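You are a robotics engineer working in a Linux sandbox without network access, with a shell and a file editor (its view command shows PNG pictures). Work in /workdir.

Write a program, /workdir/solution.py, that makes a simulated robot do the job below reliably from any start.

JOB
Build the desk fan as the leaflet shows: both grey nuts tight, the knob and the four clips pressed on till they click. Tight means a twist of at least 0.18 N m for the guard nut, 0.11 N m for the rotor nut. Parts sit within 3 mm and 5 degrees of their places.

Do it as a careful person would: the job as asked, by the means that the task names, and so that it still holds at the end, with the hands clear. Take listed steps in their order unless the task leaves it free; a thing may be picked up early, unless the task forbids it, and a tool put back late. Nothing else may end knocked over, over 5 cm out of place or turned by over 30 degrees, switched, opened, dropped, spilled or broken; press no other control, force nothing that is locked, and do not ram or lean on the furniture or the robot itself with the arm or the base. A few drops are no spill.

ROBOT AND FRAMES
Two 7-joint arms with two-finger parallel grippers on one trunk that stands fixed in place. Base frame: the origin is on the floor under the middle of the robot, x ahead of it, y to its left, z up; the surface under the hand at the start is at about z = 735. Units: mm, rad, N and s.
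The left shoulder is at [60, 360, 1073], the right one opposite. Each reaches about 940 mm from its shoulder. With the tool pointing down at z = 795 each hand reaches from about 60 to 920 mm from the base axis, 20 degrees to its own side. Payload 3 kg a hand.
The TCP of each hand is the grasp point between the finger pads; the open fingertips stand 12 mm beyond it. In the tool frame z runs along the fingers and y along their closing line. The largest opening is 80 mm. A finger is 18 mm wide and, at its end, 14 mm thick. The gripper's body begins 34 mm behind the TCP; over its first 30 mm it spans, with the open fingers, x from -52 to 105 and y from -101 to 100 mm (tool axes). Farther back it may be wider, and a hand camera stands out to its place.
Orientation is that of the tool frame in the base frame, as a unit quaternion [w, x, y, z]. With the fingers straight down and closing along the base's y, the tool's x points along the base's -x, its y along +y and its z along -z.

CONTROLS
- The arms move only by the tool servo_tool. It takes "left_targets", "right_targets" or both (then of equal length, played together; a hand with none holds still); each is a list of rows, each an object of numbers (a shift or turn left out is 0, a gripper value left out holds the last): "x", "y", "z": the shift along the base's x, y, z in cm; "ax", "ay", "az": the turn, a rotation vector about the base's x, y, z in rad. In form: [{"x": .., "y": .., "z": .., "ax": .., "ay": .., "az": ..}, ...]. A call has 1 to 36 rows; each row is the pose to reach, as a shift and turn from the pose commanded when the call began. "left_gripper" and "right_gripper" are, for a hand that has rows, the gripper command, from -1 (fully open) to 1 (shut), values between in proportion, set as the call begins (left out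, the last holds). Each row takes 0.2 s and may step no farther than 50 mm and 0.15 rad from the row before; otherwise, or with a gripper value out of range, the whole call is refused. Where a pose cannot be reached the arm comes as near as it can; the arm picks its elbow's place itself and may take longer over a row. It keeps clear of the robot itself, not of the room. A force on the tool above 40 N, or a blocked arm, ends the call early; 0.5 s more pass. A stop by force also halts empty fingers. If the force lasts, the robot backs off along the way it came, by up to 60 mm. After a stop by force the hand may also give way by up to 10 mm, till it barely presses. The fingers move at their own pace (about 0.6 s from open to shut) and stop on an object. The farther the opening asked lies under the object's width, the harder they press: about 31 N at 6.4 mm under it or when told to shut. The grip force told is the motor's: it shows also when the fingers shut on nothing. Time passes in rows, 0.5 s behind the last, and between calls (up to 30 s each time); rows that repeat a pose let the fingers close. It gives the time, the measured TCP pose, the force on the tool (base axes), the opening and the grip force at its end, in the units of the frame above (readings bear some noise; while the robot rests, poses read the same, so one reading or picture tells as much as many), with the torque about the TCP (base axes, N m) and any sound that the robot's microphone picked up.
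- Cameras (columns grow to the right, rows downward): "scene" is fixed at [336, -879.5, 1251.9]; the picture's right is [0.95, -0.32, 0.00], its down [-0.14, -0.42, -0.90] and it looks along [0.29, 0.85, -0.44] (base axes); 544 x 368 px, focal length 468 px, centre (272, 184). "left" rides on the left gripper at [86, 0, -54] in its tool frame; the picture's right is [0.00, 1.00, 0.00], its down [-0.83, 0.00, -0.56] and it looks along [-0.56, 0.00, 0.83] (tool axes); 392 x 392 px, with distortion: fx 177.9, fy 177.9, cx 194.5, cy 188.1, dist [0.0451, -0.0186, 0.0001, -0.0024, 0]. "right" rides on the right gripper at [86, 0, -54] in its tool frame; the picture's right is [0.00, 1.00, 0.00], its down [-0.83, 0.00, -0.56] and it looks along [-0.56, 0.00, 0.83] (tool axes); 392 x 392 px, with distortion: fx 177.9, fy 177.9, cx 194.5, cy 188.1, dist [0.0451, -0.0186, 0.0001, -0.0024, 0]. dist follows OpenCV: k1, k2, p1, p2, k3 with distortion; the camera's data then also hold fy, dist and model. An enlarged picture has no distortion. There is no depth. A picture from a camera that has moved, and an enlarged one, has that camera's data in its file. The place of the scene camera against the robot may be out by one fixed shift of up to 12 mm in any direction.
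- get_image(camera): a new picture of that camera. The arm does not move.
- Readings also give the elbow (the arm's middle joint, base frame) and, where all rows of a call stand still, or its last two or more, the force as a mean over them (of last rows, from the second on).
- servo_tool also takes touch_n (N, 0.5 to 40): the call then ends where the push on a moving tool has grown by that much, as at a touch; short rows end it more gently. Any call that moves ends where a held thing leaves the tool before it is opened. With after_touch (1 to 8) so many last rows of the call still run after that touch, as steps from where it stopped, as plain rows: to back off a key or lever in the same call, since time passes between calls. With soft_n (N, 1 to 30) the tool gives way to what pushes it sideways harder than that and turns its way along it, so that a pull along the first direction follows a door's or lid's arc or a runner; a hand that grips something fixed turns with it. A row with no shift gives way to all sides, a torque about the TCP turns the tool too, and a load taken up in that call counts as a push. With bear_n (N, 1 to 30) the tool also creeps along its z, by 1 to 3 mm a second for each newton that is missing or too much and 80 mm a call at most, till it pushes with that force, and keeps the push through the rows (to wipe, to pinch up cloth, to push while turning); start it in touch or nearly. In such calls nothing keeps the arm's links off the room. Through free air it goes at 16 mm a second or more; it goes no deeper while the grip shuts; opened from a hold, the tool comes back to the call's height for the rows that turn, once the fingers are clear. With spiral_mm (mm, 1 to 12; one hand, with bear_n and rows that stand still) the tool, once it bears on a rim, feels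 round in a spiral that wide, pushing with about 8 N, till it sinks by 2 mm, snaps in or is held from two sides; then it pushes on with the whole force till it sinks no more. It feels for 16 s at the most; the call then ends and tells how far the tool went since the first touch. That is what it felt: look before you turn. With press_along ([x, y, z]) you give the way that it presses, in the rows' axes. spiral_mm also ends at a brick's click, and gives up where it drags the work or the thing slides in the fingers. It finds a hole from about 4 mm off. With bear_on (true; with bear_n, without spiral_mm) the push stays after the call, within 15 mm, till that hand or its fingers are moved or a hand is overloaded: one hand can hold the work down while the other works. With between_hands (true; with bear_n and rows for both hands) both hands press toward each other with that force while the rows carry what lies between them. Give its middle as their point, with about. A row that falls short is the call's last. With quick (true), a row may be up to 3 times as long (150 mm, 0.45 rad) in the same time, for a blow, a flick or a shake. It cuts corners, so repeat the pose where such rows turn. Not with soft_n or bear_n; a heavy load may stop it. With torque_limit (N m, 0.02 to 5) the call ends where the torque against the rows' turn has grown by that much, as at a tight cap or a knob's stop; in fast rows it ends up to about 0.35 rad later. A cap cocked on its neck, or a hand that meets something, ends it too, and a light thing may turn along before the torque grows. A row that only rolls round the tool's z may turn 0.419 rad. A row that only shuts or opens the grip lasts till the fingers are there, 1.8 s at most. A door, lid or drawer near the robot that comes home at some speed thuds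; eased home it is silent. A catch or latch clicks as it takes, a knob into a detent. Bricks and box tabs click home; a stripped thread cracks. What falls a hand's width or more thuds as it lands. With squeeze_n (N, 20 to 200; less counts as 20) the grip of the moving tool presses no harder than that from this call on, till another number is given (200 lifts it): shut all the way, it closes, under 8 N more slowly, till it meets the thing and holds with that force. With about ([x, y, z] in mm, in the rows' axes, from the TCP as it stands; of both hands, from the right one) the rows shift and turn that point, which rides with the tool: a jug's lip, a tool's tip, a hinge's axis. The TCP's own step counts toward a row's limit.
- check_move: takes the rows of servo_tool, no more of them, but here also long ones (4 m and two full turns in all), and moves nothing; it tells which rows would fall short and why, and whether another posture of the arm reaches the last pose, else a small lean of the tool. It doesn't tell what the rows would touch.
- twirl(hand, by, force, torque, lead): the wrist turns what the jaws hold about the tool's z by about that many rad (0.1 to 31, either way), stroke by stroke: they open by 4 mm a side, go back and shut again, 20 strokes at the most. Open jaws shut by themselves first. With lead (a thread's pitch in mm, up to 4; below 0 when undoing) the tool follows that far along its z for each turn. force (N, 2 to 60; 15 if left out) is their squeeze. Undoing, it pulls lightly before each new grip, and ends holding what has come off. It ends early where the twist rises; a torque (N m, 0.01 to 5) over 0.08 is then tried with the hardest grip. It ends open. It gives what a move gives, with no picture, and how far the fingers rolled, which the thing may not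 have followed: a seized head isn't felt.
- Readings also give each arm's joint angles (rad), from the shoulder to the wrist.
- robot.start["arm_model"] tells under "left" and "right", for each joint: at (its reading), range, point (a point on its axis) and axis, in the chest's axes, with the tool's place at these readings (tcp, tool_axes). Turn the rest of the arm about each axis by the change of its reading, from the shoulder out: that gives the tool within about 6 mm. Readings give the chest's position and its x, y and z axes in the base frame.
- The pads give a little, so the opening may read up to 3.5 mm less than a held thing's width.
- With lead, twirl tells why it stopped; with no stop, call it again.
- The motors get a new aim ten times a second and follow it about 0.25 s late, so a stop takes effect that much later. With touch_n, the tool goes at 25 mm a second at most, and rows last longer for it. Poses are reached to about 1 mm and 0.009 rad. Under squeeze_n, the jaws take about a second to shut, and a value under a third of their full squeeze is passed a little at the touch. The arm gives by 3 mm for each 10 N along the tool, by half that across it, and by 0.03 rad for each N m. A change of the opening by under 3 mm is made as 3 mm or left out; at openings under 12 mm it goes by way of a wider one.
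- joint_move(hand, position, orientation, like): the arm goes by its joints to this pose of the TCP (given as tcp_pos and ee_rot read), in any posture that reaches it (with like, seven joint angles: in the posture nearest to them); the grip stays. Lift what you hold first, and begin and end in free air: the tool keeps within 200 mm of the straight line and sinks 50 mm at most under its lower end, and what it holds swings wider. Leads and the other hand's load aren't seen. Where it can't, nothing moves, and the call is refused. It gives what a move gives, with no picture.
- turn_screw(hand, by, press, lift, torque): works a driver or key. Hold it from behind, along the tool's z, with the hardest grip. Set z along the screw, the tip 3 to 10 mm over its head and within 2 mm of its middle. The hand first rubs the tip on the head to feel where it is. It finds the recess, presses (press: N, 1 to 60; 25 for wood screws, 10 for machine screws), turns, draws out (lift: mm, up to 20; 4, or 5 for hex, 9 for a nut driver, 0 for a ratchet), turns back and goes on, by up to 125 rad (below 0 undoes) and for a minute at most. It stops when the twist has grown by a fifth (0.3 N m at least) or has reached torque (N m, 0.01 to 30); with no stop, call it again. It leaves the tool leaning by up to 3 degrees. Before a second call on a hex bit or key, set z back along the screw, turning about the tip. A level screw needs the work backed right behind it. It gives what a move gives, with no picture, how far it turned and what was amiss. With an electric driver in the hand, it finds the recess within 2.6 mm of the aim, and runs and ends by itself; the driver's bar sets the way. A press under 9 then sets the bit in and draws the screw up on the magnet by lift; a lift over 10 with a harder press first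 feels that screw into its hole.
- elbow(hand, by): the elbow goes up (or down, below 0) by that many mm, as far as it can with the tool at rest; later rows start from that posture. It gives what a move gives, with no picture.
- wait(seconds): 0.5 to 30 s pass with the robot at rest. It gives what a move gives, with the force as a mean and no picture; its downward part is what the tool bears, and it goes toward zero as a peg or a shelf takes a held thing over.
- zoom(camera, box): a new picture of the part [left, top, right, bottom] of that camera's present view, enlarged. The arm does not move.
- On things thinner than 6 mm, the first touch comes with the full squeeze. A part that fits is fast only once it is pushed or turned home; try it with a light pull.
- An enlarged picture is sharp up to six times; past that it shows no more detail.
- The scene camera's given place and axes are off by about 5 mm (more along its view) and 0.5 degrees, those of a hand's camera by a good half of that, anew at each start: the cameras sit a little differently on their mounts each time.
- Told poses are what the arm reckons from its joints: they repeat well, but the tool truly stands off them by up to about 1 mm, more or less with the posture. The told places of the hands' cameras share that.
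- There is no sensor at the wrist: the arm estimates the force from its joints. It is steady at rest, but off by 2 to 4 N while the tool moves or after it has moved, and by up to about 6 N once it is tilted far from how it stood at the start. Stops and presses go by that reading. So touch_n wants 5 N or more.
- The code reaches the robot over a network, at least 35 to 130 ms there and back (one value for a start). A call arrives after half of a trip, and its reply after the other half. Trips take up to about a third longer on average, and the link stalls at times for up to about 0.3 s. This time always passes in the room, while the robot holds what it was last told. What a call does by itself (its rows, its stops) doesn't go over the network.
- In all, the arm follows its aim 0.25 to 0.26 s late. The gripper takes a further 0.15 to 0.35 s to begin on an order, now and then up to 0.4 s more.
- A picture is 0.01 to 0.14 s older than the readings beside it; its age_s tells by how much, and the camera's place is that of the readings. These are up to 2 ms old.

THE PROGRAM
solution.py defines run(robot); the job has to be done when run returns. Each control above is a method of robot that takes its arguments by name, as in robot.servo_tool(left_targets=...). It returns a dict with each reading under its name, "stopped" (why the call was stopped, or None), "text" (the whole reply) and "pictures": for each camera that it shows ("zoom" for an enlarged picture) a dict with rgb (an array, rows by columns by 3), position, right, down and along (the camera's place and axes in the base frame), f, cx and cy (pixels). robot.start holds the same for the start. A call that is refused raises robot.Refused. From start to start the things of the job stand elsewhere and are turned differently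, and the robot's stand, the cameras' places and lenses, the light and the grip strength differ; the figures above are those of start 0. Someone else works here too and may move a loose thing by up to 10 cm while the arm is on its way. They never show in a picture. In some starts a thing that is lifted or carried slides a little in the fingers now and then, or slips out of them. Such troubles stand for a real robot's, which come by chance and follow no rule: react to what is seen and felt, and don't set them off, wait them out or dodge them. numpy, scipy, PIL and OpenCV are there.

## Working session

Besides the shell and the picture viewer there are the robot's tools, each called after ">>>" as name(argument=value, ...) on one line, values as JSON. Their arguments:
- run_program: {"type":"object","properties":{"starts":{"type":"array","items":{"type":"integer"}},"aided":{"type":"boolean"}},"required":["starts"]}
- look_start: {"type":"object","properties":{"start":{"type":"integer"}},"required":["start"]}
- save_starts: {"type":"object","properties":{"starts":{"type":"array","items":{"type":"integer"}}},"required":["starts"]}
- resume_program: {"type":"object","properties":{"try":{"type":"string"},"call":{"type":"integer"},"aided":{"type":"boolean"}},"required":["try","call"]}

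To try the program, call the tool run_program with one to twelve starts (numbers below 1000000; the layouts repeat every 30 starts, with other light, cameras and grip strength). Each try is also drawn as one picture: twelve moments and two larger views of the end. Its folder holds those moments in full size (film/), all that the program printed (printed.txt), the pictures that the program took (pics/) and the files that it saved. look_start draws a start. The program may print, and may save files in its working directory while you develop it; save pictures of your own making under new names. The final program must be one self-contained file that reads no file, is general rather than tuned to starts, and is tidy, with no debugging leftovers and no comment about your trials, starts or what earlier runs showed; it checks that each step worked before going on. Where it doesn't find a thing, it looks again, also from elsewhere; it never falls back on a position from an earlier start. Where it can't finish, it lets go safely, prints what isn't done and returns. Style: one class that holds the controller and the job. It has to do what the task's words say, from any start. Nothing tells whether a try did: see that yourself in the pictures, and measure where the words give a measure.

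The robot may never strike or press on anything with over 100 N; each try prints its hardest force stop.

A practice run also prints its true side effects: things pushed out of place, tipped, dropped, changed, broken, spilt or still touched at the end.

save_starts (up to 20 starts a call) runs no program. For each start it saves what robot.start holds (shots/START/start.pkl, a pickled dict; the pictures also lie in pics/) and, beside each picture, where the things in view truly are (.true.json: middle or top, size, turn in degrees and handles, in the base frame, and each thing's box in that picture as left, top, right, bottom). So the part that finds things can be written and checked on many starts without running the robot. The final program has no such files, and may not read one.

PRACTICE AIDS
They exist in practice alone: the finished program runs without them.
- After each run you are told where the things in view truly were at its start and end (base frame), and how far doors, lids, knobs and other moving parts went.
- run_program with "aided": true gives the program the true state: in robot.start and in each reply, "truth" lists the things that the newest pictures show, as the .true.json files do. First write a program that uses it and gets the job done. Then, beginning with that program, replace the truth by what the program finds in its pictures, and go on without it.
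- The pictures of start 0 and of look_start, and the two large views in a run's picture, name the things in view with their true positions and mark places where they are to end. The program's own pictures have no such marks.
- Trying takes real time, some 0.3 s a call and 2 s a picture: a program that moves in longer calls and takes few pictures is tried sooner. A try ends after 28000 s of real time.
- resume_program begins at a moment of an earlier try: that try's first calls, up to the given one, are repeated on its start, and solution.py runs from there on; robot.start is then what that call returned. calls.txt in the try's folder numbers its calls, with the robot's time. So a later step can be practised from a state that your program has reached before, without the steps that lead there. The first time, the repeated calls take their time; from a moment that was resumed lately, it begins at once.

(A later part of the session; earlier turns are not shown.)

```bash
cd /workdir && sed -n 1,450p src/job.py
```

```text
TIGHT = {"guard nut": 0.18, "rotor nut": 0.11}
BEARING = {"guard nut": (8, 12, 16), "rotor nut": (3, 6, 9)}
TRUNK = np.array([0.0, 0.0, 2000.0, 150.0])
# The table as a disc, lowered so that the hand may come nearer to it than to the things on it.
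FLOOR = np.array([0.0, 0.0, TABLE - 10, 5000.0])
WORK_SPOT, HANDY_SPOT = np.array([420.0, 0.0]), np.array([620.0, 200.0])
SURVEYS = ([(400, 200), (580, 200), (760, 200)], [(360, 60), (520, 330), (660, 40), (780, 330)])
SEEK = [(0, 0), (1, 0), (-1, 0), (0, 1), (0, -1), (2, 0), (-2, 0), (1, 1), (-1, -1), (1, -1), (-1, 1), (3, 0), (-3, 0)]
# The least gap for the hand's body: in general, and where there is no choice.
WIDE_BERTH, CLOSE_BERTH = 12.0, 2.0
TRIES = 8


class Trouble(Exception):
    """A step went wrong, and may be tried again."""


class FanBuilder:
    def __init__(self, robot):
        self.robot = robot
        self.now = dict(robot.start)
        self.offered, self.snaps, self.strokes = False, 0, 0
        self.hands = [self.new_hand("left", 1), self.new_hand("right", -1)]
        self.stand = None
        self.loose, self.fitted, self.impostors = [], [], []
        self.room = np.full(CELLS.shape[:2], 1000.0)
        self.leaflet = np.full(CELLS.shape[:2], 1000.0)
        self.setbacks = 0
        self.random = np.random.default_rng(0)

    def new_hand(self, name, side):
        hand = SimpleNamespace(name=name, side=side, lens=self.robot.start["pictures"][name], holds=None, parked=True,
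                               mount=pose(MOUNT_AT, MOUNT_AXES), shoulder=np.array([60.0, side * 360.0, 1073.0]))
        hand.told_mount = within(self.tool(hand), hand.lens["position"])
        return hand

    # Readings and motion

    def call(self, control, **arguments):
        try:
            reply = getattr(self.robot, control)(**arguments)
        except self.robot.Refused as refusal:
            raise Trouble(f"{control} was refused: {refusal}") from refusal
        self.now.update(reply)
        self.snaps += "heard: " in reply["text"] and "snap" in reply["text"]
        return reply

    def reading(self, hand, name):
        return np.array(self.now[f"{hand.name}_{name}"], float)

    def tool(self, hand):
        axes = Rotation.from_quat(np.roll(self.reading(hand, "ee_rot"), -1)).as_matrix()
        return pose(self.reading(hand, "tcp_pos"), axes)

    def here(self, hand):
        return stance_of(hand, self.tool(hand), self.reading(hand, "joint angles")[6])

    def servo(self, hand, steps, opening=None, **options):
        """Play steps (shift, turn) from where the hand is.  Tells whether a touch ended them."""
        rows = [dict(zip(("x", "y", "z", "ax", "ay", "az"), map(float, (*shift / 10, *twist)))) for shift, twist in steps]
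        options[f"{hand.name}_targets"] = rows
        if opening is not None:
            options[f"{hand.name}_gripper"] = float(np.clip(1 - opening / 40, -1, 1))
        reply = self.call("servo_tool", **options)
        stop = reply["stopped"] or ""
        if "left the tool" in stop:
            name, hand.holds = hand.holds.name if hand.holds else "part", None
            raise Trouble(f"the {name} slipped out of the fingers")
        if "out of reach" in reply["text"] or stop and "as much as was asked" not in stop:
            raise Trouble(stop or "a pose was out of reach")
        return bool(stop)

    def move(self, hand, *goals, pace=40.0, rest=1, **options):
        """Take a hand through these stances in straight lines.  Tells whether a touch stopped it."""
        stances = route(self.here(hand), goals, pace)
        stances += stances[-1:] * rest
        while stances:
            start, yaw = self.tool(hand), self.here(hand)[5]
            count = 1 + len(list(itertools.takewhile(lambda stance: abs(stance[5] - yaw) < 2.8, stances[1:36])))
            tools, stances = [stance_pose(stance) for stance in stances[:count]], stances[count:]
            if self.servo(hand, [(tool.at - start.at, turn_of(tool.axes @ start.axes.T)) for tool in tools], **options):
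                return True
        return False

    def stay(self, hand, rows, **options):
        self.servo(hand, [(np.zeros(3), np.zeros(3))] * rows, **options)

    def lift(self, hand, by, **options):
        self.move(hand, raised(self.here(hand), by), **options)

    def roll(self, hand, by, wait=0, sink=0.0, pace=0.4, **options):
        """Turn the upright hand about its axis, after a wait for the fingers."""
        count = max(1, math.ceil(abs(by) / pace))
        shares = [0.0] * wait + [(k + 1) / count for k in range(count)]
        self.servo(hand, [(-sink * share * UP, by * share * UP) for share in shares], **options)

    # Keeping clear of things

    def fan_discs(self):
        return [discs_of(thing(name, self.seat(name, peg))) for name, peg in self.fitted]

    def gaps(self, hand, stances, opening, ignore=None):
        """For each stance: how clear the fingers, the rest of the arm and what it holds are."""
        things = [item for item in [self.stand, *self.loose] if item and item is not ignore]
        discs = np.vstack([TRUNK, *map(discs_of, things), *self.fan_discs(), FLOOR])
        fingers = least_gap(carried(stances, finger_balls(opening)), discs[:-1], self.leaflet)
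        body = np.minimum(least_gap(carried(stances, HAND_BALLS), discs, self.leaflet),
                          least_gap(arm_state(hand, stances).balls, discs[1:], self.leaflet))
        if not hand.holds:
            return fingers, body, np.full(len(stances), np.inf)
        bulk = np.array(BULK[hand.holds.name], float)
        bottoms = np.column_stack([place(hand.holds, bulk[:, :3] * [1, 1, 0]), bulk[:, 3]])
        return fingers, body, least_gap(carried(stances, bottoms), discs[:-1], self.leaflet, flat=True)

    def costs(self, hand, stances, opening, ignore=None, berth=WIDE_BERTH):
        """How awkward each stance is; infinite where the hand can't stand."""
        stances = np.array(stances)
        arm, balls = arm_state(hand, stances), carried(stances, HAND_BALLS)
        fingers, body, _ = self.gaps(hand, stances, opening, ignore)
        off_mat = np.maximum(0, 35 - self.room[cell_of(balls)]) * (balls[..., 2] - balls[..., 3] < TABLE + 20)
        cost = (0.4 * np.maximum(0, 9 - fingers) ** 2 + 0.12 * np.maximum(0, 24 - body) ** 2 + 2 * off_mat.max(1)
                + 0.15 * np.maximum(0, np.abs(arm.stretch - 465) - 165) + 2 * np.maximum(0, arm.stretch - 695)
                + 2 * np.maximum(0, np.abs(arm.roll) - 1) ** 2
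                + 80 * np.maximum(0, 0.25 - arm.pitch) + 40 * np.linalg.norm(stances[:, 3:5], axis=1)
                + 0.05 * np.maximum(0, -hand.side * stances[:, 1]))
        possible = ((arm.stretch > SHORTEST_STRETCH) & (arm.stretch < LONGEST_STRETCH) & (arm.pitch > LEAST_WRIST_PITCH)
                    & (np.abs(arm.roll) < LAST_JOINT_SWING) & (fingers > 0) & (body > berth))
        return np.where(possible, cost + 4 * self.setbacks * self.random.random(len(cost)), np.inf)

    def way(self, hand, goal, opening):
        """The corners of the lowest clear way to a stance."""
        start, width = self.here(hand), max(opening or 0, float(self.reading(hand, "width")))
        for floor in np.arange(min(start[2], goal[2]), TABLE + 340, 15):
            first, last = raised(start, max(0, floor - start[2])), raised(goal, max(0, floor - goal[2]))
            if np.min(self.gaps(hand, np.array([first, *route(first, [last], 15)]), width)) > 14:
                return first, last, goal
        return raised(start, TABLE + 325 - start[2]), raised(goal, TABLE + 325 - goal[2]), goal

    def raise_elbow(self, hand):
        """Bring the elbow back over the arm if it has swung out while the hand is upright and high."""
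        stance, elbow = self.here(hand), self.reading(hand, "elbow") - hand.shoulder
        swung = abs(np.cross(square_to(stance[:3] - hand.shoulder, UP), elbow)[2]) > 130
        if swung and stance[2] > TABLE + 150 and np.linalg.norm(stance[3:5]) < 0.05:
            with contextlib.suppress(Trouble):
                self.call("elbow", hand=hand.name, by=200)

    def travel(self, hand, goal, opening=None, rest=1):
        """Go to a stance, with the other hand out of the way."""
        for other in self.hands:
            if other is not hand and not other.parked:
                self.park(other)
        hand.parked = False
        self.raise_elbow(hand)
        self.move(hand, *self.way(hand, goal, opening), opening=opening, rest=rest)

    def park(self, hand):
        for other in self.hands:
            other.parked = True
        self.travel(hand, upright([380, hand.side * 590, TABLE + 305], 0.0), rest=0)
        hand.parked = True

    def first_possible(self, hand, stances, opening):
        possible = np.flatnonzero(np.isfinite(self.costs(hand, stances, opening)))
        if not len(possible):
            raise Trouble("no room for the hand")
        return stances[possible[0]]

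    # Pictures

    def zoom(self, hand, box):
        picture = self.call("zoom", camera=hand.name, box=[round(float(v), 1) for v in box])["pictures"]["zoom"]
        told = np.array([picture["right"], picture["down"], picture["along"]], float).T
        axes = Rotation.from_matrix(told @ MOUNT_AXES.T).as_matrix()
        tool = pose(np.array(picture["position"]) - axes @ hand.told_mount, axes)
        view = make_view(picture, chain(tool, hand.mount))
        view.tool = tool
        return view

    def pixel(self, hand, point):
        """Where a point shows in the hand's whole picture, and the pixels to a millimetre there."""
        lens, local = hand.lens, within(chain(self.tool(hand), hand.mount), point)
        depth = max(local[2], 1.0)
        flat = local[:2] / depth
        spread = min(flat @ flat, 2.5)
        bend = 1 + spread * (lens["dist"][0] + spread * lens["dist"][1])
        return np.array([lens["cx"], lens["cy"]]) + lens["f"] * flat * bend, lens["f"] * math.sqrt(1 + spread) / depth

    def look(self, hand, point, radius):
        """An enlarged view of the ball of this radius round a point."""
        size = hand.lens["rgb"].shape[0]
        pixel, scale = self.pixel(hand, point)
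        half = np.clip(radius * scale, 16, size / 2 - 1)
        pixel = np.clip(pixel, half, size - half)
        return self.zoom(hand, [*(pixel - half), *(pixel + half)])

    def look_at(self, hand, name, frame):
        """Views of those marks of a thing that the camera can see."""
        marks = [(place(frame, point), radius) for point, radius in sights_of(name)]
        size = hand.lens["rgb"].shape[0]
        seen = [mark for mark in marks[1:] if np.all(np.abs(self.pixel(hand, mark[0])[0] / size - [0.5, 0.4]) < [0.5, 0.4])]
        return [self.look(hand, point, radius) for point, radius in marks[:1] + seen]

    def finger_views(self, hand, opening):
        self.stay(hand, 5, opening=opening)
        width, views = float(self.reading(hand, "width")), []
        for side in (1, -1):
            view = self.look(hand, place(self.tool(hand), [2, side * (width / 2 + 7), -1]), 22)
            view.at, view.axes, view.edge = MOUNT_AT, MOUNT_AXES, finger_edge(side, width)
            views.append(view)
        return views

    def calibrate(self, hand):
        """Find how the hand's camera sits on its mount, from where it sees the fingers."""
        views = self.finger_views(hand, 40) + self.finger_views(hand, 80)
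        shifts = lattice((8, 8, 14), 1.0) @ MOUNT_AXES.T
        guess = search_pose(views[2:], lambda view, _: view.edge[:56:2], pose([0, 0, 0]), shifts, 0.8)
        seen = fit_pose(views, lambda view, _: view.edge, guess, [3, 3, 3, .004, .004, .004], (1.5, 1, .7, .5, .5))
        hand.mount = chain(inverse(seen), pose(MOUNT_AT, MOUNT_AXES))
        return seen.support > 0.8

    # Finding things

    def survey_views(self, stations):
        views = []
        for hand in self.hands:
            own = []
            for x, y in stations:
                self.travel(hand, upright([x, hand.side * y, TABLE + 325], 0.0), opening=80)
                own += [self.zoom(hand, [left, 0, left + 215, 215]) for left in (0, 177)]
            mat = mat_hue(own)
            for view in own:
                view.tints = tints(view, mat)
            views += own
        return views

    def missing(self, name):
        fitted = sum(1 for done, _ in self.fitted if done == name)
        return (4 if name == "clip" else 1) - fitted

    def survey(self):
        """Map the table: the fan, the loose parts, the free mat and the leaflet."""
        views = []
        for stations in SURVEYS:
            views += self.survey_views(stations)
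            levels = functools.lru_cache(None)(functools.partial(overhead, views))
            self.leaflet = leaflet_distances(views)
            self.spot_stand(levels)
            complete = self.spot_parts(levels)
            self.map_room(mat_cells(levels(6)))
            if complete and self.stand:
                return

    def scores_for(self, levels, name):
        """How well a thing fits each cell, and its yaw there; less where it was looked for in vain."""
        scores, yaws = match(levels, name)
        for impostor in self.impostors:
            scores[cell_distances(impostor.at) < (25 if name == "stand" else 10)] *= 0.5 if impostor.name == name else 1.0
        return scores, yaws

    def spot_stand(self, levels):
        name = "stand" if self.missing("bowl") else "fan"
        scores, yaws = self.scores_for(levels, name)
        cell = best_cell(scores)
        if scores[cell] < 0.25:
            return
        at, yaw = np.array([*CELLS[cell], TABLE]), yaws[cell]
        if self.stand:
            change = wrapped((yaw - yaw_of(self.stand)) * 2 * math.pi / SYMMETRY[name]) * SYMMETRY[name] / (2 * math.pi)
            if np.linalg.norm(at - self.stand.at) < 6 and abs(change) < 0.1:
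                return
            yaw = yaw_of(self.stand) + change
        self.stand = thing("stand", pose(at, spin(yaw)))

    def spot_parts(self, levels):
        """Find the parts that are still to be fitted, the large ones first.  Tells whether all were found."""
        self.loose, complete = [], True
        taken = np.zeros(CELLS.shape[:2], bool)
        for name in ("bowl", "dome", "rotor", "guard nut", "knob", "spacer", "rotor nut", "clip"):
            if not self.missing(name):
                continue
            scores, yaws = self.scores_for(levels, name)
            for _ in range(self.missing(name)):
                cell = best_cell(np.where(taken, 0, scores))
                complete &= scores[cell] > (0.45 if radius_of(name) > 50 else 0.65)
                if scores[cell] > (0.15 if radius_of(name) > 50 else 0.3):
                    self.loose.append(thing(name, pose([*CELLS[cell], TABLE], spin(yaws[cell]))))
                    for x, y, _, radius in discs_of(self.loose[-1]):
                        taken |= cell_distances(np.array([x, y])) < radius + 5
        return complete

    def map_room(self, mat):
        """Note for each cell how far it is from the edge of the mat and from all that isn't of the fan."""
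        for item in filter(None, [self.stand, *self.loose]):
            mat = mat | (cell_distances(item.at) < radius_of(item.name) + 12)
        self.room = CELL * cv2.distanceTransform(mat.astype(np.uint8), cv2.DIST_L2, 5)

    def free_spots(self, hand, others=()):
        """Handy places on the mat for the held part, with room to work round it, as choices (cost, pose)."""
        name, topples = hand.holds.name, hand.holds.topples
        space = 120 if topples else 10 if name in GUARDS else 50
        cost = cell_distances(HANDY_SPOT * [1, hand.side]) + 4 * np.maximum(0, radius_of(name) + space - self.room)
        cost += 20 * np.maximum(0, radius_of(name) + min(space, 30) - self.room)
        for item in filter(None, [self.stand, *self.loose, *others]):
            apart, distances = radius_of(name) + radius_of(item.name), cell_distances(item.at)
            cost += 20 * np.maximum(0, apart + 10 - distances) + 3 * np.maximum(0, apart + space + 10 - distances)
            if item.name == "stand":
                cost += 10 * np.maximum(0, elbow_room(name) - distances)
        frames, costs = [], []
        for _ in range(8):
            cell = best_cell(-cost)
            frames += [pose([*CELLS[cell], TABLE], spin(yaw)) for yaw in YAWS]
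            costs += [0.1 * cost[cell]] * len(YAWS)
            cost[cell_distances(CELLS[cell]) < 60] = np.inf
        if topples == 1:
            grip = grips_of(name, (TIPPING_LEAN,), 1)[0]
            costs += np.min([self.costs(other, [stance_of(other, chain(frame, grip)) for frame in frames], opening_for(name))
                             for other in self.hands], axis=0, initial=200)
        return list(zip(costs, frames))

    def work_spot(self):
        """A place for the stand that both hands reach well, with as few parts near it as may be."""
        away = cell_distances(WORK_SPOT)
        cost = away + 4 * np.maximum(0, away - 80) + 20 * np.maximum(0, radius_of("stand") + 8 - self.room)
        for item in self.loose:
            short = elbow_room(item.name) - cell_distances(item.at)
            cost += 1000 * (short > 0) if item.name in GUARDS else 300 * (short > 0) + 3 * np.clip(short + 60, 0, 60)
        return np.array([*CELLS[best_cell(-cost)], TABLE])

    def seat(self, name, peg=0):
        """The pose of a part when it is fitted."""
        offset = {"knob": PIN * [1, 1, 0], "clip": PEGS[peg]}.get(name, np.zeros(3))
        return chain(self.stand, pose(offset + PARTS[name].seat * UP))

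    def measure(self, views, item, search=9.0, kind=ANY):
        """The pose of a thing that is on the mat about where and how it is thought to be."""
        guess, turns = item, item.name in ("stand", *GUARDS) or item.topples == 1
        if search:
            yaws = YAWS[:16] - math.pi / 2 if item.topples == 1 else np.linspace(-.12, .12, 7) if turns else (0.0,)
            guess = search_pose(views, outline_of(item.name, item.topples, kind), item, lattice((search, search, 0), 1.0), 1.0, yaws)
        reaches = (3, 2, 1.2, .8, .6) if item.name in GUARDS else (2, 1.2, .8, .5, .5)
        seen = fit_pose(views, outline_of(item.name, item.topples), guess, [3, 3, 0.7 if turns else 1.5, 0, 0, .05 * turns], reaches)
        seen.at[2], seen.topples = TABLE, item.topples
        return seen

    def measure_small(self, views, item):
        """The same for a small part, which may be upright, on its side or upside down."""
        name, body = item.name, ROUND[item.name]
        seen = self.measure(views, thing(name, item), 14)
        if seen.support < 0.9:
            fits = [self.measure(views, thing(name, item, topples), 14, kind) for topples in range(3) for kind in (ANY, ON_MAT)]
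            seen = max(fits, key=lambda fit: fit.support - 0.1 * (fit.topples == 1))
        topples = 1 if seen.topples == 1 else 2 * (not body.through and bore_shows(views[0], name, seen, body.top))
        return seen if topples == seen.topples else self.measure(views, thing(name, seen, topples), search=0)

    def measure_fan(self, hand, yaw):
        """Take the stand's place anew, from straight above its shaft."""
        self.travel(hand, overlooking(self.stand.at, yaw, 300), rest=2)
        crowns = [name for name, _ in self.fitted if name in CROWNS]
        if not crowns and not hand.holds:
            seen = self.measure(self.look_at(hand, "stand", self.stand), self.stand)
            if seen.support < 0.4:
                raise Trouble("the stand isn't where it was")
            self.stand = thing("stand", seen)
        views = [self.look(hand, self.stand.at + z * UP, radius) for z, radius in ((180, 20), (135, 45))]
        outline = crown_outline(crowns[-1]) if crowns else head_outline
        seen = search_pose(views, outline, self.stand, lattice((12, 12, 0), 0.8), 0.8)
        seen = fit_pose(views, outline, seen, [2, 2, 0, 0, 0, 0 if crowns else .02], (1.5, 1, .7, .5))
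        if self.missing("rotor nut") and seen.support > 0.35:
            seen = fit_pose(views[:1], shaft_outline, seen, [1, 1, 0, 0, 0, 0], (1.5, 1, .7, .5, .5))
        if seen.support < 0.6:
            raise Trouble("the stand isn't where it was")
        self.stand = thing("stand", seen)

    def measure_pegs(self, hand):
        """Take the stand's yaw anew, from the tabs of the bowl on it."""
        self.measure_fan(hand, 0.0)
        self.travel(hand, overlooking(self.stand.at, 0.0, 385, short=45), rest=2)
        bowl = self.seat("bowl")
        wide = self.look(hand, bowl.at + 34 * UP, 125)
        bowl = search_pose([wide], tab_outline, bowl, lattice((1, 1, 0), 1.0), 1.5, np.arange(-1.2, .37, .02))
        views = [wide] + [self.look(hand, place(bowl, peg + 36 * UP), 24) for peg in PEGS]
        seen = fit_pose(views, rim_outline, bowl, [1, 1, 1, 0, 0, .05], (3, 2, 1.2, .8, .6))
        if seen.support < 0.4:
            raise Trouble("the bowl's pegs can't be made out")
        self.stand.axes = seen.axes

    def measure_post(self, hand, name, peg, yaw):
        """The seat of the held part, from a fresh look at the post that it goes on."""
        seat = self.seat(name, peg)
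        if name == "clip":
            self.travel(hand, overlooking(seat.at, yaw, 140), rest=2)
            views = [self.look(hand, seat.at, 18)]
            seen = search_pose(views, peg_in_eyelet_outline, seat, lattice((8, 8, 0), 0.5), 0.5)
            seen = fit_pose(views, peg_in_eyelet_outline, seen, [2, 2, 0, 0, 0, 0], (1, .7, .5))
            if seen.support < 0.5:
                raise Trouble("the peg isn't where it was")
            seen = search_pose(views, peg_outline, seen, lattice((1.25, 1.25, 0), 0.25), 0.3)
            return fit_pose(views, peg_outline, seen, [.5, .5, 0, 0, 0, 0], (.5, .4, .4))
        if name == "knob":
            self.travel(hand, self.carrying(hand, pose(seat.at + 38 * UP, spin(yaw) @ self.held_axes(hand))), rest=2)
            views = [self.look(hand, place(self.stand, PIN), 16)]
            seen = search_pose(views, pin_outline, self.stand, lattice((3, 3, 0), 0.5), 0.6)
            seen = fit_pose(views, pin_outline, seen, [2, 2, 0, 0, 0, 0], (1.2, .8, .5, .5))
            if seen.support < 0.45:
                raise Trouble("the pin isn't where it was")
            return pose(seat.at + seen.at - self.stand.at, seat.axes)
        if name != "dome":
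            self.measure_fan(hand, yaw)
        return self.seat(name, peg)

    # Taking, carrying and putting down

    def held_axes(self, hand):
        """The axes of the held part when it is upright and the tool has no yaw."""
        return spin(-stance_of(hand, inverse(hand.holds))[5])

    def carrying(self, hand, frame):
        """The stance that puts the held part at this pose."""
        return stance_of(hand, chain(frame, inverse(hand.holds)))

    def viewpoints(self, item, stance):
        """Stances from which to measure a thing before it is gripped, the best first."""
        yaw, afar = stance[5], [overlooking(item.at, 0.0, 300, short) for short in (0, 90, 180)]
        if item.name == "stand" or item.name in GUARDS:
            return [overlooking(item.at, yaw, height) for height in ((300,) if item.name == "stand" else (250, 330))] + afar
        return [overlooking(item.at, yaw, height, 25) for height in (130, 190)] + [raised(stance, by) for by in (100, 60)] + afar

    def plan_grip(self, item, leans, cants=(0.0,), berth=WIDE_BERTH, goal=None):
        """The cost, hand and grip that suit best to take a thing, and to leave it at a goal."""
        grips, opening, plans = grips_of(item.name, leans, item.topples, cants), opening_for(item.name), []
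        for hand in self.hands:
            stances = [stance_of(hand, chain(item, grip)) for grip in grips]
            views = self.costs(hand, [self.viewpoints(item, stance)[0] for stance in stances], opening)
            costs = self.costs(hand, stances, opening, item, berth) + np.minimum(0.3 * views, 15) + 3 * hand.parked
            if goal:
                leaving = self.costs(hand, [stance_of(hand, chain(goal, grip)) for grip in grips], opening, item, CLOSE_BERTH)
                costs += 0.3 * np.repeat(leaving.reshape(len(leans), -1).min(1), len(grips) // len(leans))
            plans.append((costs.min(), hand, grips[np.argmin(costs)]))
        return min(plans, key=lambda plan: plan[0])

    def accept(self, item, seen):
        """Take over what was measured of a thing.  Tells whether it lies as it was thought to."""
        if seen.support < (0.4 if item.name == "stand" else 0.55):
            self.impostors.append(item)
            raise Trouble(f"the {item.name} isn't where it was")
        as_thought = seen.topples == item.topples and abs(wrapped(yaw_of(seen) - yaw_of(item))) < 0.3
        item.ends_known &= seen.topples == item.topples or ROUND[item.name].through
        item.at, item.axes, item.topples = seen.at, seen.axes, seen.topples
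        return as_thought
```

```bash
cd /workdir && sed -n 451,886p src/job.py
```

```text
    def find(self, hand, item, grip):
        """Measure a loose thing from above and from close by, and end over it.  Tells whether the grip still suits it."""
        name, opening = item.name, opening_for(item.name)
        stance = stance_of(hand, chain(item, grip))
        self.travel(hand, self.first_possible(hand, self.viewpoints(item, stance), opening), opening, rest=2)
        views = self.look_at(hand, name, item)
        if not self.accept(item, (self.measure_small if name in SMALL else self.measure)(views, item)):
            return False
        over = 40 if name in ("stand", "bowl") else discs_of(item)[0, 2] - TABLE + 38 - grip.at[2]
        self.travel(hand, raised(stance_of(hand, chain(item, grip)), over), rest=2)
        close = self.look_at(hand, name, item)
        self.accept(copy.copy(item), self.measure(close, item, search=0))
        self.accept(item, self.measure(views + close, item, search=0))
        if item.topples == 1 and not item.ends_known and grip.axes[0, 0] < 0:
            item.ends_known = True
            if bore_shows(close[0], name, chain(item, toppled_pose(name, 1)), ROUND[name].top):
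                item.axes = spin(math.pi) @ item.axes
                return False
        return True

    def grip(self, hand, item, grip):
        """Pick a thing up.  Leaves it, and tells so, if it turns out to lie otherwise than planned for."""
        name = item.name
        if not self.find(hand, item, grip):
            return False
        stance, canted = stance_of(hand, chain(item, grip)), abs(grip.axes[2, 1]) > 0.05
        if canted:
            self.stay(hand, 3, opening=opening_for(name, canted))
        if self.move(hand, stance, pace=5, rest=2, touch_n=12) and self.tool(hand).at[2] > stance[2] + 2:
            raise Trouble(f"the fingers met something beside the {name}")
        held = chain(inverse(self.tool(hand)), item)
        self.stay(hand, 6, opening=0)
        if not -3 < self.reading(hand, "width") - PARTS[name].width < 3 or self.reading(hand, "width") < 1:
            raise Trouble(f"the fingers didn't close on the {name}")
        if name != "bowl":  # the pads square the thing up and centre it
            askew = np.clip(math.atan(held.axes[1, 2] / held.axes[2, 2]), -0.15, 0.15)
            held = chain(pose([0, 0, 0], turn([askew, 0, 0])), held)
            held.at[1] = 0.0
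        hand.holds, hand.first_sight = thing(name, held, item.topples), None
        if name == "stand":
            self.stand = None
        else:
            self.loose = [other for other in self.loose if other is not item]
        if name in ROUND and name != "dome" and not item.topples and not canted:
            hand.first_sight = self.see_held(hand)
        self.lift(hand, 25, pace=15)
        self.check_hold(hand)
        return True

    def see_held(self, hand):
        """Where the hand's camera sees the held part, in the tool's frame, and how surely."""
        name = hand.holds.name
        views = self.look_at(hand, name, chain(self.tool(hand), hand.holds))
        guess = chain(views[0].tool, hand.holds)
        if name == "dome":
            guess = search_pose(views, dome_outline, guess, np.zeros((1, 3)), 1.0, np.linspace(-.2, .2, 27))
        if name in GUARDS:
            seen = fit_pose(views, outline_of(name), guess, [2, 2, 2, .03, .03, .05], (3, 2, 1.2, .8, .6))
        else:
            seen = fit_pose(views, outline_of(name), guess, [1.5, 1.5, .05, .05, .05, 0], (2, 1.2, .8, .5, .5))
        held = thing(name, chain(inverse(views[0].tool), seen))
        held.support = seen.support
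        return held

    def check_hold(self, hand):
        """Make sure that the held part is still where it is thought to be."""
        name = hand.holds.name
        if name not in GUARDS and not hand.first_sight:
            return
        seen = self.see_held(hand)
        if seen.support < 0.45:
            raise Trouble(f"the {name} sits badly in the fingers")
        if name in GUARDS:
            hand.holds = seen
            return
        change = chain(inverse(hand.first_sight), seen)
        if np.linalg.norm(change.at) > 2.8 or tilt_of(change) > 0.11:
            raise Trouble(f"the {name} has slid in the fingers")

    def plan_release(self, hand, choices, berth=WIDE_BERTH):
        """Of these choices (cost, pose) for the held part: the pose that the hand can best give it."""
        stances = np.array([self.carrying(hand, frame) for _, frame in choices])
        costs = self.costs(hand, stances, opening_for(hand.holds.name), berth=berth)
        costs += np.abs(stances[:, 5] - self.here(hand)[5]) + [cost for cost, _ in choices]
        if not np.isfinite(costs.min()):
            raise Trouble(f"no room to put the {hand.holds.name} down")
        return choices[np.argmin(costs)][1]

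    def release(self, hand):
        name, hand.holds = hand.holds.name, None
        self.stay(hand, 4, opening=opening_for(name))
        self.lift(hand, 50)

    def set_down(self, hand, choices):
        """Put the held thing on the mat."""
        name, topples = hand.holds.name, hand.holds.topples
        frame = self.plan_release(hand, choices)
        stance = self.carrying(hand, frame)
        self.travel(hand, raised(stance, 18))
        self.move(hand, raised(stance, -2), pace=3, touch_n=7)
        if name == "stand":
            self.stand = thing(name, frame)
        else:
            self.loose.append(thing(name, frame, topples))
        self.release(hand)

    def shift_aside(self, item, others=()):
        """Take a part in whatever way it can be gripped, and put it down at a handy place."""
        cost, hand, grip = self.plan_grip(item, ANY_LEAN)
        if cost > 80:
            cost, hand, grip = self.plan_grip(item, ANY_LEAN, (0.0, *CANTS.get(item.name, ())), CLOSE_BERTH)
        if not np.isfinite(cost):
            raise Trouble(f"no way to grip the {item.name}")
        if self.grip(hand, item, grip):
            self.set_down(hand, self.free_spots(hand, others))

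    def tip_up(self, item):
        """Give a toppled part a quarter turn toward upright: take it leaning one way, and put it down leaning the other."""
        name = item.name
        cost, hand, grip = self.plan_grip(item, (TIPPING_LEAN,))
        if not np.isfinite(cost):
            self.shift_aside(item)
        elif self.grip(hand, item, grip):
            lean = -1.0 if item.topples == 2 and radius_of(name) > 10 else -0.8
            height = middle_height(name, item.topples * math.pi / 2 - TIPPING_LEAN + lean)
            hand.holds = thing(name, inverse(tipping_grip(height, 0.0, lean)), item.topples - 1)
            self.set_down(hand, self.free_spots(hand))

    def drag_rotor(self, item):
        """Draw the rotor toward the robot, with the fingertips on its hub."""
        plans = []
        for hand, way in itertools.product(self.hands, np.linspace(-1.2, 1.2, 13)):
            out = math.atan2(*(item.at - hand.shoulder)[1::-1])
            axes = spin(out + math.pi) @ turn([0, 0.8, 0]) @ DOWN
            start = stance_of(hand, pose(item.at + 37 * UP - 11 * heading(out), axes))
            pull = -np.clip(np.linalg.norm((item.at - hand.shoulder)[:2]) - 720, 30, 90) * heading(out + way)
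            path = item.at + np.linspace(0, 1, 8)[:, None] * pull
            room = min(np.linalg.norm(path - other.at, axis=1).min() - radius_of(other.name)
                       for other in [self.stand, *self.loose] if other is not item) - radius_of("rotor")
            stances = [start, start + [*pull, 0, 0, 0]]
            plans.append((self.costs(hand, stances, 0, item).max() + 20 * abs(way) + 3 * max(0, 15 - room), hand, stances, pull))
        cost, hand, (start, end), pull = min(plans, key=lambda plan: plan[0])
        if not np.isfinite(cost):
            raise Trouble("the rotor is out of reach")
        self.travel(hand, raised(start, 45), opening=0, rest=3)
        seen = self.measure(self.look_at(hand, "rotor", item), item)
        shift = np.array([*(seen.at - item.at), 0, 0, 0])
        if seen.support < 0.45 or not self.move(hand, raised(start + shift, -5), pace=4, touch_n=6):
            raise Trouble("the rotor isn't where it was")
        self.move(hand, self.here(hand) + end - start, pace=6, bear_n=6, press_along=[0, 0, -1])
        self.lift(hand, 40)
        self.survey()

    def take(self, name, goal):
        """Pick up a part so that it can go to its goal; right it or fetch it nearer first if it lies badly for that."""
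        for _ in range(9):
            items = [item for item in self.loose if item.name == name]
            if not items:
                raise Trouble(f"the {name} isn't to be seen")
            plans = [(*self.plan_grip(item, PARTS[name].leans, goal=goal), item) for item in items]
            cost, hand, grip, item = min(plans, key=lambda plan: (plan[3].topples > 0, plan[0]))
            if item.topples:
                self.tip_up(item)
            elif np.isfinite(cost):
                if self.grip(hand, item, grip):
                    return hand
            elif name == "rotor":
                self.drag_rotor(item)
            else:
                self.shift_aside(item)
        raise Trouble(f"no way to grip the {name}")

    # The steps of the leaflet

    def site_stand(self):
        """Carry the stand to free mat near the robot, where both hands have room round it."""
        if not self.stand:
            raise Trouble("the stand isn't to be seen")
        stand, site = self.stand, thing("stand", pose(self.work_spot()))
        for item in list(self.loose):
            if np.linalg.norm(item.at - site.at) < elbow_room(item.name) - CELL:
                self.shift_aside(item, [site])
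        cost, hand, grip = self.plan_grip(stand, (0,))
        if np.linalg.norm(site.at - stand.at) > 30 and np.isfinite(cost):
            choices = self.stand_choices(site.at)
            self.grip(hand, stand, grip)
            self.set_down(hand, choices)
        self.measure_fan(hand, self.here(hand)[5] if abs(self.here(hand)[5]) < 1.6 else 0.0)

    def stand_choices(self, spot):
        """The stand's poses at a spot, with costs for crowding the parts and for leaving the hands no room at the knob."""
        feet = np.array([discs_of(thing("stand", pose(spot, spin(yaw))))[:2] for yaw in YAWS])
        feet[..., 2] = TABLE
        costs = 50 * np.maximum(0, 12 - least_gap(feet, np.vstack([TRUNK, *map(discs_of, self.loose)]), self.leaflet, flat=True))
        grip = grip_pose("knob", math.pi, PARTS["knob"].leans[0])
        for hand in self.hands:
            stances = [stance_of(hand, chain(pose(spot + spin(yaw) @ (PIN - 10 * UP), spin(yaw)), grip)) for yaw in YAWS]
            costs += np.minimum(self.costs(hand, stances, opening_for("knob"), self.stand), 200)
        return [(2 * cost, pose(spot, spin(yaw))) for cost, yaw in zip(costs, YAWS)]

    def lower_onto(self, hand, frame):
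        """Lower the held part to its rest; tells whether it went onto its post."""
        def stance(z):
            return self.carrying(hand, pose([*frame.at[:2], TABLE + z], frame.axes))

        name, part = hand.holds.name, PARTS[hand.holds.name]
        self.move(hand, stance(part.entry + 3), pace=5, touch_n=8)
        self.move(hand, stance(part.entry + 2.5), pace=5)
        self.move(hand, stance(part.rest - (0.7 if name == "bowl" else 3)), pace=1.5 if part.entry - part.rest < 20 else 2.5,
                  rest=2, touch_n=7)
        held = self.see_held(hand) if name == "bowl" else hand.holds
        return getattr(held, "support", 1) > 0.45 and chain(self.tool(hand), held).at[2] < TABLE + part.entry - part.fit

    def bring_near(self, hand):
        """Carry the held part toward the fan low over the mat, where it can't fall far, and only then raise it."""
        start = self.here(hand)
        away = (chain(self.tool(hand), hand.holds).at - self.stand.at) * [1, 1, 0]
        share = max(0.0, 1 - (190 + radius_of(hand.holds.name)) / np.linalg.norm(away))
        first, last, _ = self.way(hand, start - [*(share * away), 0, 0, 0], None)
        self.move(hand, first, last, raised(last, max(0.0, TABLE + 200 - last[2])), pace=30, rest=0)

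    def offer(self, hand, seat, yaw, offsets):
        """Lower the held part onto its post, feeling round for it at these offsets.  Tells whether it went on."""
        name = hand.holds.name
        part, hover = PARTS[name], {"knob": 50, "dome": 208}.get(name, 199)
        self.travel(hand, self.carrying(hand, pose([*seat.at[:2], TABLE + hover], seat.axes)), rest=2)
        self.check_hold(hand)
        if name in GUARDS:
            self.move(hand, self.carrying(hand, pose([*seat.at[:2], TABLE + part.entry + 14], seat.axes)), pace=5, rest=2, touch_n=8)
            self.check_hold(hand)
        for offset in offsets:
            if self.lower_onto(hand, pose(seat.at + spin(yaw) @ [*offset, 0] * (0.8 if name == "bowl" else 1), seat.axes)):
                return True
            self.lift(hand, 10 if name in GUARDS else 6, pace=4)
            self.check_hold(hand)
        self.lift(hand, TABLE + hover - chain(self.tool(hand), hand.holds).at[2], pace=15)
        return False

    def put_on(self, name, peg):
        """Take a part and leave it on its post.  Tells the hand that did so, and the part's seat."""
        part = PARTS[name]
        rest = chain(self.seat(name, peg), pose((part.rest - part.seat) * UP))
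        hand = self.take(name, rest)
        choices = [(0.0, chain(rest, pose([0, 0, 0], spin(yaw)))) for yaw in (YAWS[::8] if name in GUARDS else YAWS)]
        frame = self.plan_release(hand, choices, CLOSE_BERTH)
        yaw = self.carrying(hand, frame)[5]
        if name != "knob":
            self.bring_near(hand)
        for offsets in (SEEK[:3], SEEK):
            seat = self.measure_post(hand, name, peg, yaw)
            if self.offer(hand, pose(seat.at, self.stand.axes @ rest.axes.T @ frame.axes), yaw, offsets):
                self.offered = True
                self.release(hand)
                return hand, seat
        raise Trouble(f"the {name} doesn't go on")

    def height_on_fan(self, hand, name, seat):
        """How far over its seat the hand's camera sees a part, or None if it isn't there."""
        part, outline = PARTS[name], outline_of(name)
        views = self.look_at(hand, name, pose(seat.at + (part.rest - part.seat) * UP, seat.axes))
        seen = search_pose(views, outline, pose(seat.at + 4 * UP, seat.axes), lattice((0, 0, 8), 0.5), 0.8)
        tilt = .02 * (name in GUARDS)
        seen = fit_pose(views, outline, seen, [.5, .5, 3, tilt, tilt, tilt], (2, 1.2, .8, .5))
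        return seen.at[2] - seat.at[2] if seen.support > 0.5 else None

    def inspect(self, name, seat):
        """Look for a part on the fan, from above and then from aside.  Moves the seat to it and tells its height."""
        part, outline, opening = PARTS[name], outline_of(name), opening_for(name)
        rest = pose(seat.at + (part.rest - part.seat) * UP, seat.axes)
        hand, stance = self.hand_at(name, rest, part.leans[:1])
        heights = (210, 260) if name in GUARDS else (130, 190, 250)
        self.travel(hand, self.first_possible(hand, [overlooking(seat.at, stance[5], z) for z in heights], opening), opening, rest=2)
        views = self.look_at(hand, name, seat)
        seen = search_pose(views, outline, seat, lattice((9, 9, 0), 0.8), 0.8)
        seen = fit_pose(views, outline, seen, [2, 2, 4, 0, 0, .05 * (name in GUARDS)], (2, 1.2, .8, .5))
        if seen.support < 0.5:
            return None
        shift = (seen.at - seat.at) * [1, 1, 0]
        self.travel(hand, raised(stance + [*shift, 0, 0, 0], 50), rest=2)
        height = self.height_on_fan(hand, name, pose(seat.at + shift, seen.axes))
        if height is not None:
            seat.at = seat.at + shift
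        return height

    def hand_at(self, name, frame, leans):
        """The hand and stance that suit best for working on a part at this pose."""
        grips, plans = grips_of(name, leans), []
        for hand in self.hands:
            stances = np.array([stance_of(hand, chain(frame, grip)) for grip in grips])
            costs = self.costs(hand, stances, opening_for(name), berth=CLOSE_BERTH)
            costs += np.abs(stances[:, 5] - self.here(hand)[5]) + 8 * hand.parked
            plans.append((costs.min(), hand, stances[np.argmin(costs)]))
        cost, hand, stance = min(plans, key=lambda plan: plan[0])
        if not np.isfinite(cost):
            raise Trouble(f"no room to work on the {name}")
        return hand, stance

    def press(self, name, seat):
        """Press a part home with the shut fingertips, till it clicks."""
        lean, top = PARTS[name].leans[0], seat.at + top_of(name) * UP
        hand, stance = self.hand_at(name, seat, (lean,))
        stance[:3] = top + (12 * math.cos(lean) + 7 * math.sin(lean)) * UP + 12 * lean * heading(stance[5])
        self.travel(hand, raised(stance, 24), opening=0, rest=4)
        self.move(hand, raised(stance, -6), pace=3, touch_n=7)
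        for force in (20, 26, 30, 30):
            if not self.snaps:
                self.stay(hand, 6, bear_n=force, press_along=[0, 0, -1])
        self.lift(hand, 40)
        if not self.snaps:
            raise Trouble(f"the {name} didn't click")
        return hand

    def regrip_nut(self, hand, name, axis, room):
        """Open, turn the wrist back to leave this much room for turning, and centre on the nut."""
        stance = upright([*axis[:2], TABLE + (150.3 if name == "guard nut" else 188.5)], self.here(hand)[5])
        roll = hand.side * arm_state(hand, stance[None]).roll[0]
        self.roll(hand, max(0.0, room - LAST_JOINT_SWING - roll), wait=3, opening=PARTS[name].width + 15)
        stance[5] = self.here(hand)[5]
        for _ in range(3):
            self.move(hand, stance, pace=8, rest=2, touch_n=12)
            if abs(self.tool(hand).at[2] - stance[2]) < 0.7:
                break

    def reach_nut(self, name, seat):
        hand, stance = self.hand_at(name, pose(seat.at + 7 * UP), (0,))
        self.travel(hand, upright(seat.at + 70 * UP, stance[5]), opening=PARTS[name].width + 15)
        return hand

    def run_down(self, name, seat):
        """Run a nut down its thread: most of the way in long strokes, and the rest with a feel for the seat."""
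        hand = self.reach_nut(name, seat)
        while self.strokes < 7:
            self.regrip_nut(hand, name, seat.at, 4.8)
            self.strokes += 1
            self.roll(hand, -4.7, wait=6, sink=0.9, opening=0)
        self.regrip_nut(hand, name, seat.at, 3.0)
        reply = self.call("twirl", hand=hand.name, by=12, force=20, torque=0.08, lead=0.2)
        if "twist" not in (reply["stopped"] or ""):
            raise Trouble(f"the {name} doesn't come to its seat")
        return hand

    def twists(self, hand, count, by, **options):
        """The wrist's twist reading after each of so many small clockwise turns."""
        readings = []
        for _ in range(count):
            self.roll(hand, -by, pace=0.03, **options)
            readings.append(self.reading(hand, "moment")[2])
        return readings

    def tighten(self, name, seat):
        """Twist a nut tight, bearing on it so that the stand doesn't turn along.  Tells its height over its seat."""
        hand = self.run_down(name, seat)
        for force in BEARING[name]:
            self.regrip_nut(hand, name, seat.at, 3.0)
            idle = np.mean(self.twists(hand, 8, 0.03))
            self.stay(hand, 5, opening=0)
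            twist = np.mean(self.twists(hand, 5, 0.12, bear_n=force)[1:]) - idle
            self.stay(hand, 4, opening=PARTS[name].width + 15)
            self.lift(hand, 45)
            height = self.inspect(name, seat)
            self.stand.at[:2] = seat.at[:2]
            if height is None or twist > TIGHT[name] + 0.06:
                return height
            hand = self.reach_nut(name, seat)
        raise Trouble(f"the {name} doesn't get tight")

    def fit(self, name, peg=0):
        """Put a part on the fan, unless it is there already, and make it fast."""
        seat, height = self.seat(name, peg), None
        if self.setbacks and (self.offered or not any(item.name == name for item in self.loose)):
            height = self.inspect(name, seat)
        if height is None:
            self.snaps = self.strokes = 0
            if name in ("spacer", "dome"):  # the stand may have turned while the nut was twisted
                self.measure_pegs(min(self.hands, key=lambda hand: hand.parked))
            hand, seat = self.put_on(name, peg)
            height = self.height_on_fan(hand, name, seat)
        if height is None:
            raise Trouble(f"the {name} isn't on the fan")
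        if name in TIGHT:
            height = self.tighten(name, seat)
        elif name in ("knob", "clip"):
            height = self.height_on_fan(self.press(name, seat), name, seat)
        if height is None or height > 2:
            raise Trouble(f"the {name} isn't down on its seat")
        self.fitted.append((name, peg))
        self.offered, self.snaps, self.strokes = False, 0, 0

    def prepare(self):
        for hand in self.hands:
            calibrated = self.calibrate(hand)
            self.park(hand)
            if not calibrated:
                self.calibrate(hand)
        self.survey()

    def let_go(self):
        """Leave both hands empty and clear of everything."""
        for hand in self.hands:
            if hand.holds:
                self.lift(hand, 30, pace=10)
                self.set_down(hand, self.free_spots(hand))
            elif not hand.parked:
                self.stay(hand, 4, opening=min(80.0, self.reading(hand, "width") + 16))
                self.lift(hand, np.clip(TABLE + 325 - self.tool(hand).at[2], 0, 40), pace=15)

    def attempt(self, step, *arguments):
        """Do a step; after a setback look at the table anew and try again."""
        for self.setbacks in range(TRIES):
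            try:
                if self.setbacks:
                    self.let_go()
                    self.survey()
                step(*arguments)
                return True
            except Trouble as trouble:
                print(f"Setback at {self.now['t']:.0f} s: {trouble}.")
        return False

    def build(self):
        steps = [("looking round", self.prepare), ("placing the stand", self.site_stand)]
        steps += [(name, self.fit, name) for name in ("knob", "bowl", "guard nut", "spacer", "rotor", "rotor nut", "dome")]
        steps += [(f"clip {peg + 1}", self.fit, "clip", peg) for peg in range(4)]
        while steps and self.attempt(*steps[0][1:]):
            steps.pop(0)
        try:
            self.let_go()
            for hand in self.hands:
                self.park(hand)
        except Trouble as trouble:
            print(f"While clearing the hands: {trouble}.")
        print("Not done: " + ", ".join(step[0] for step in steps) + "." if steps else "The fan is built.")


def run(robot):
    FanBuilder(robot).build()
```

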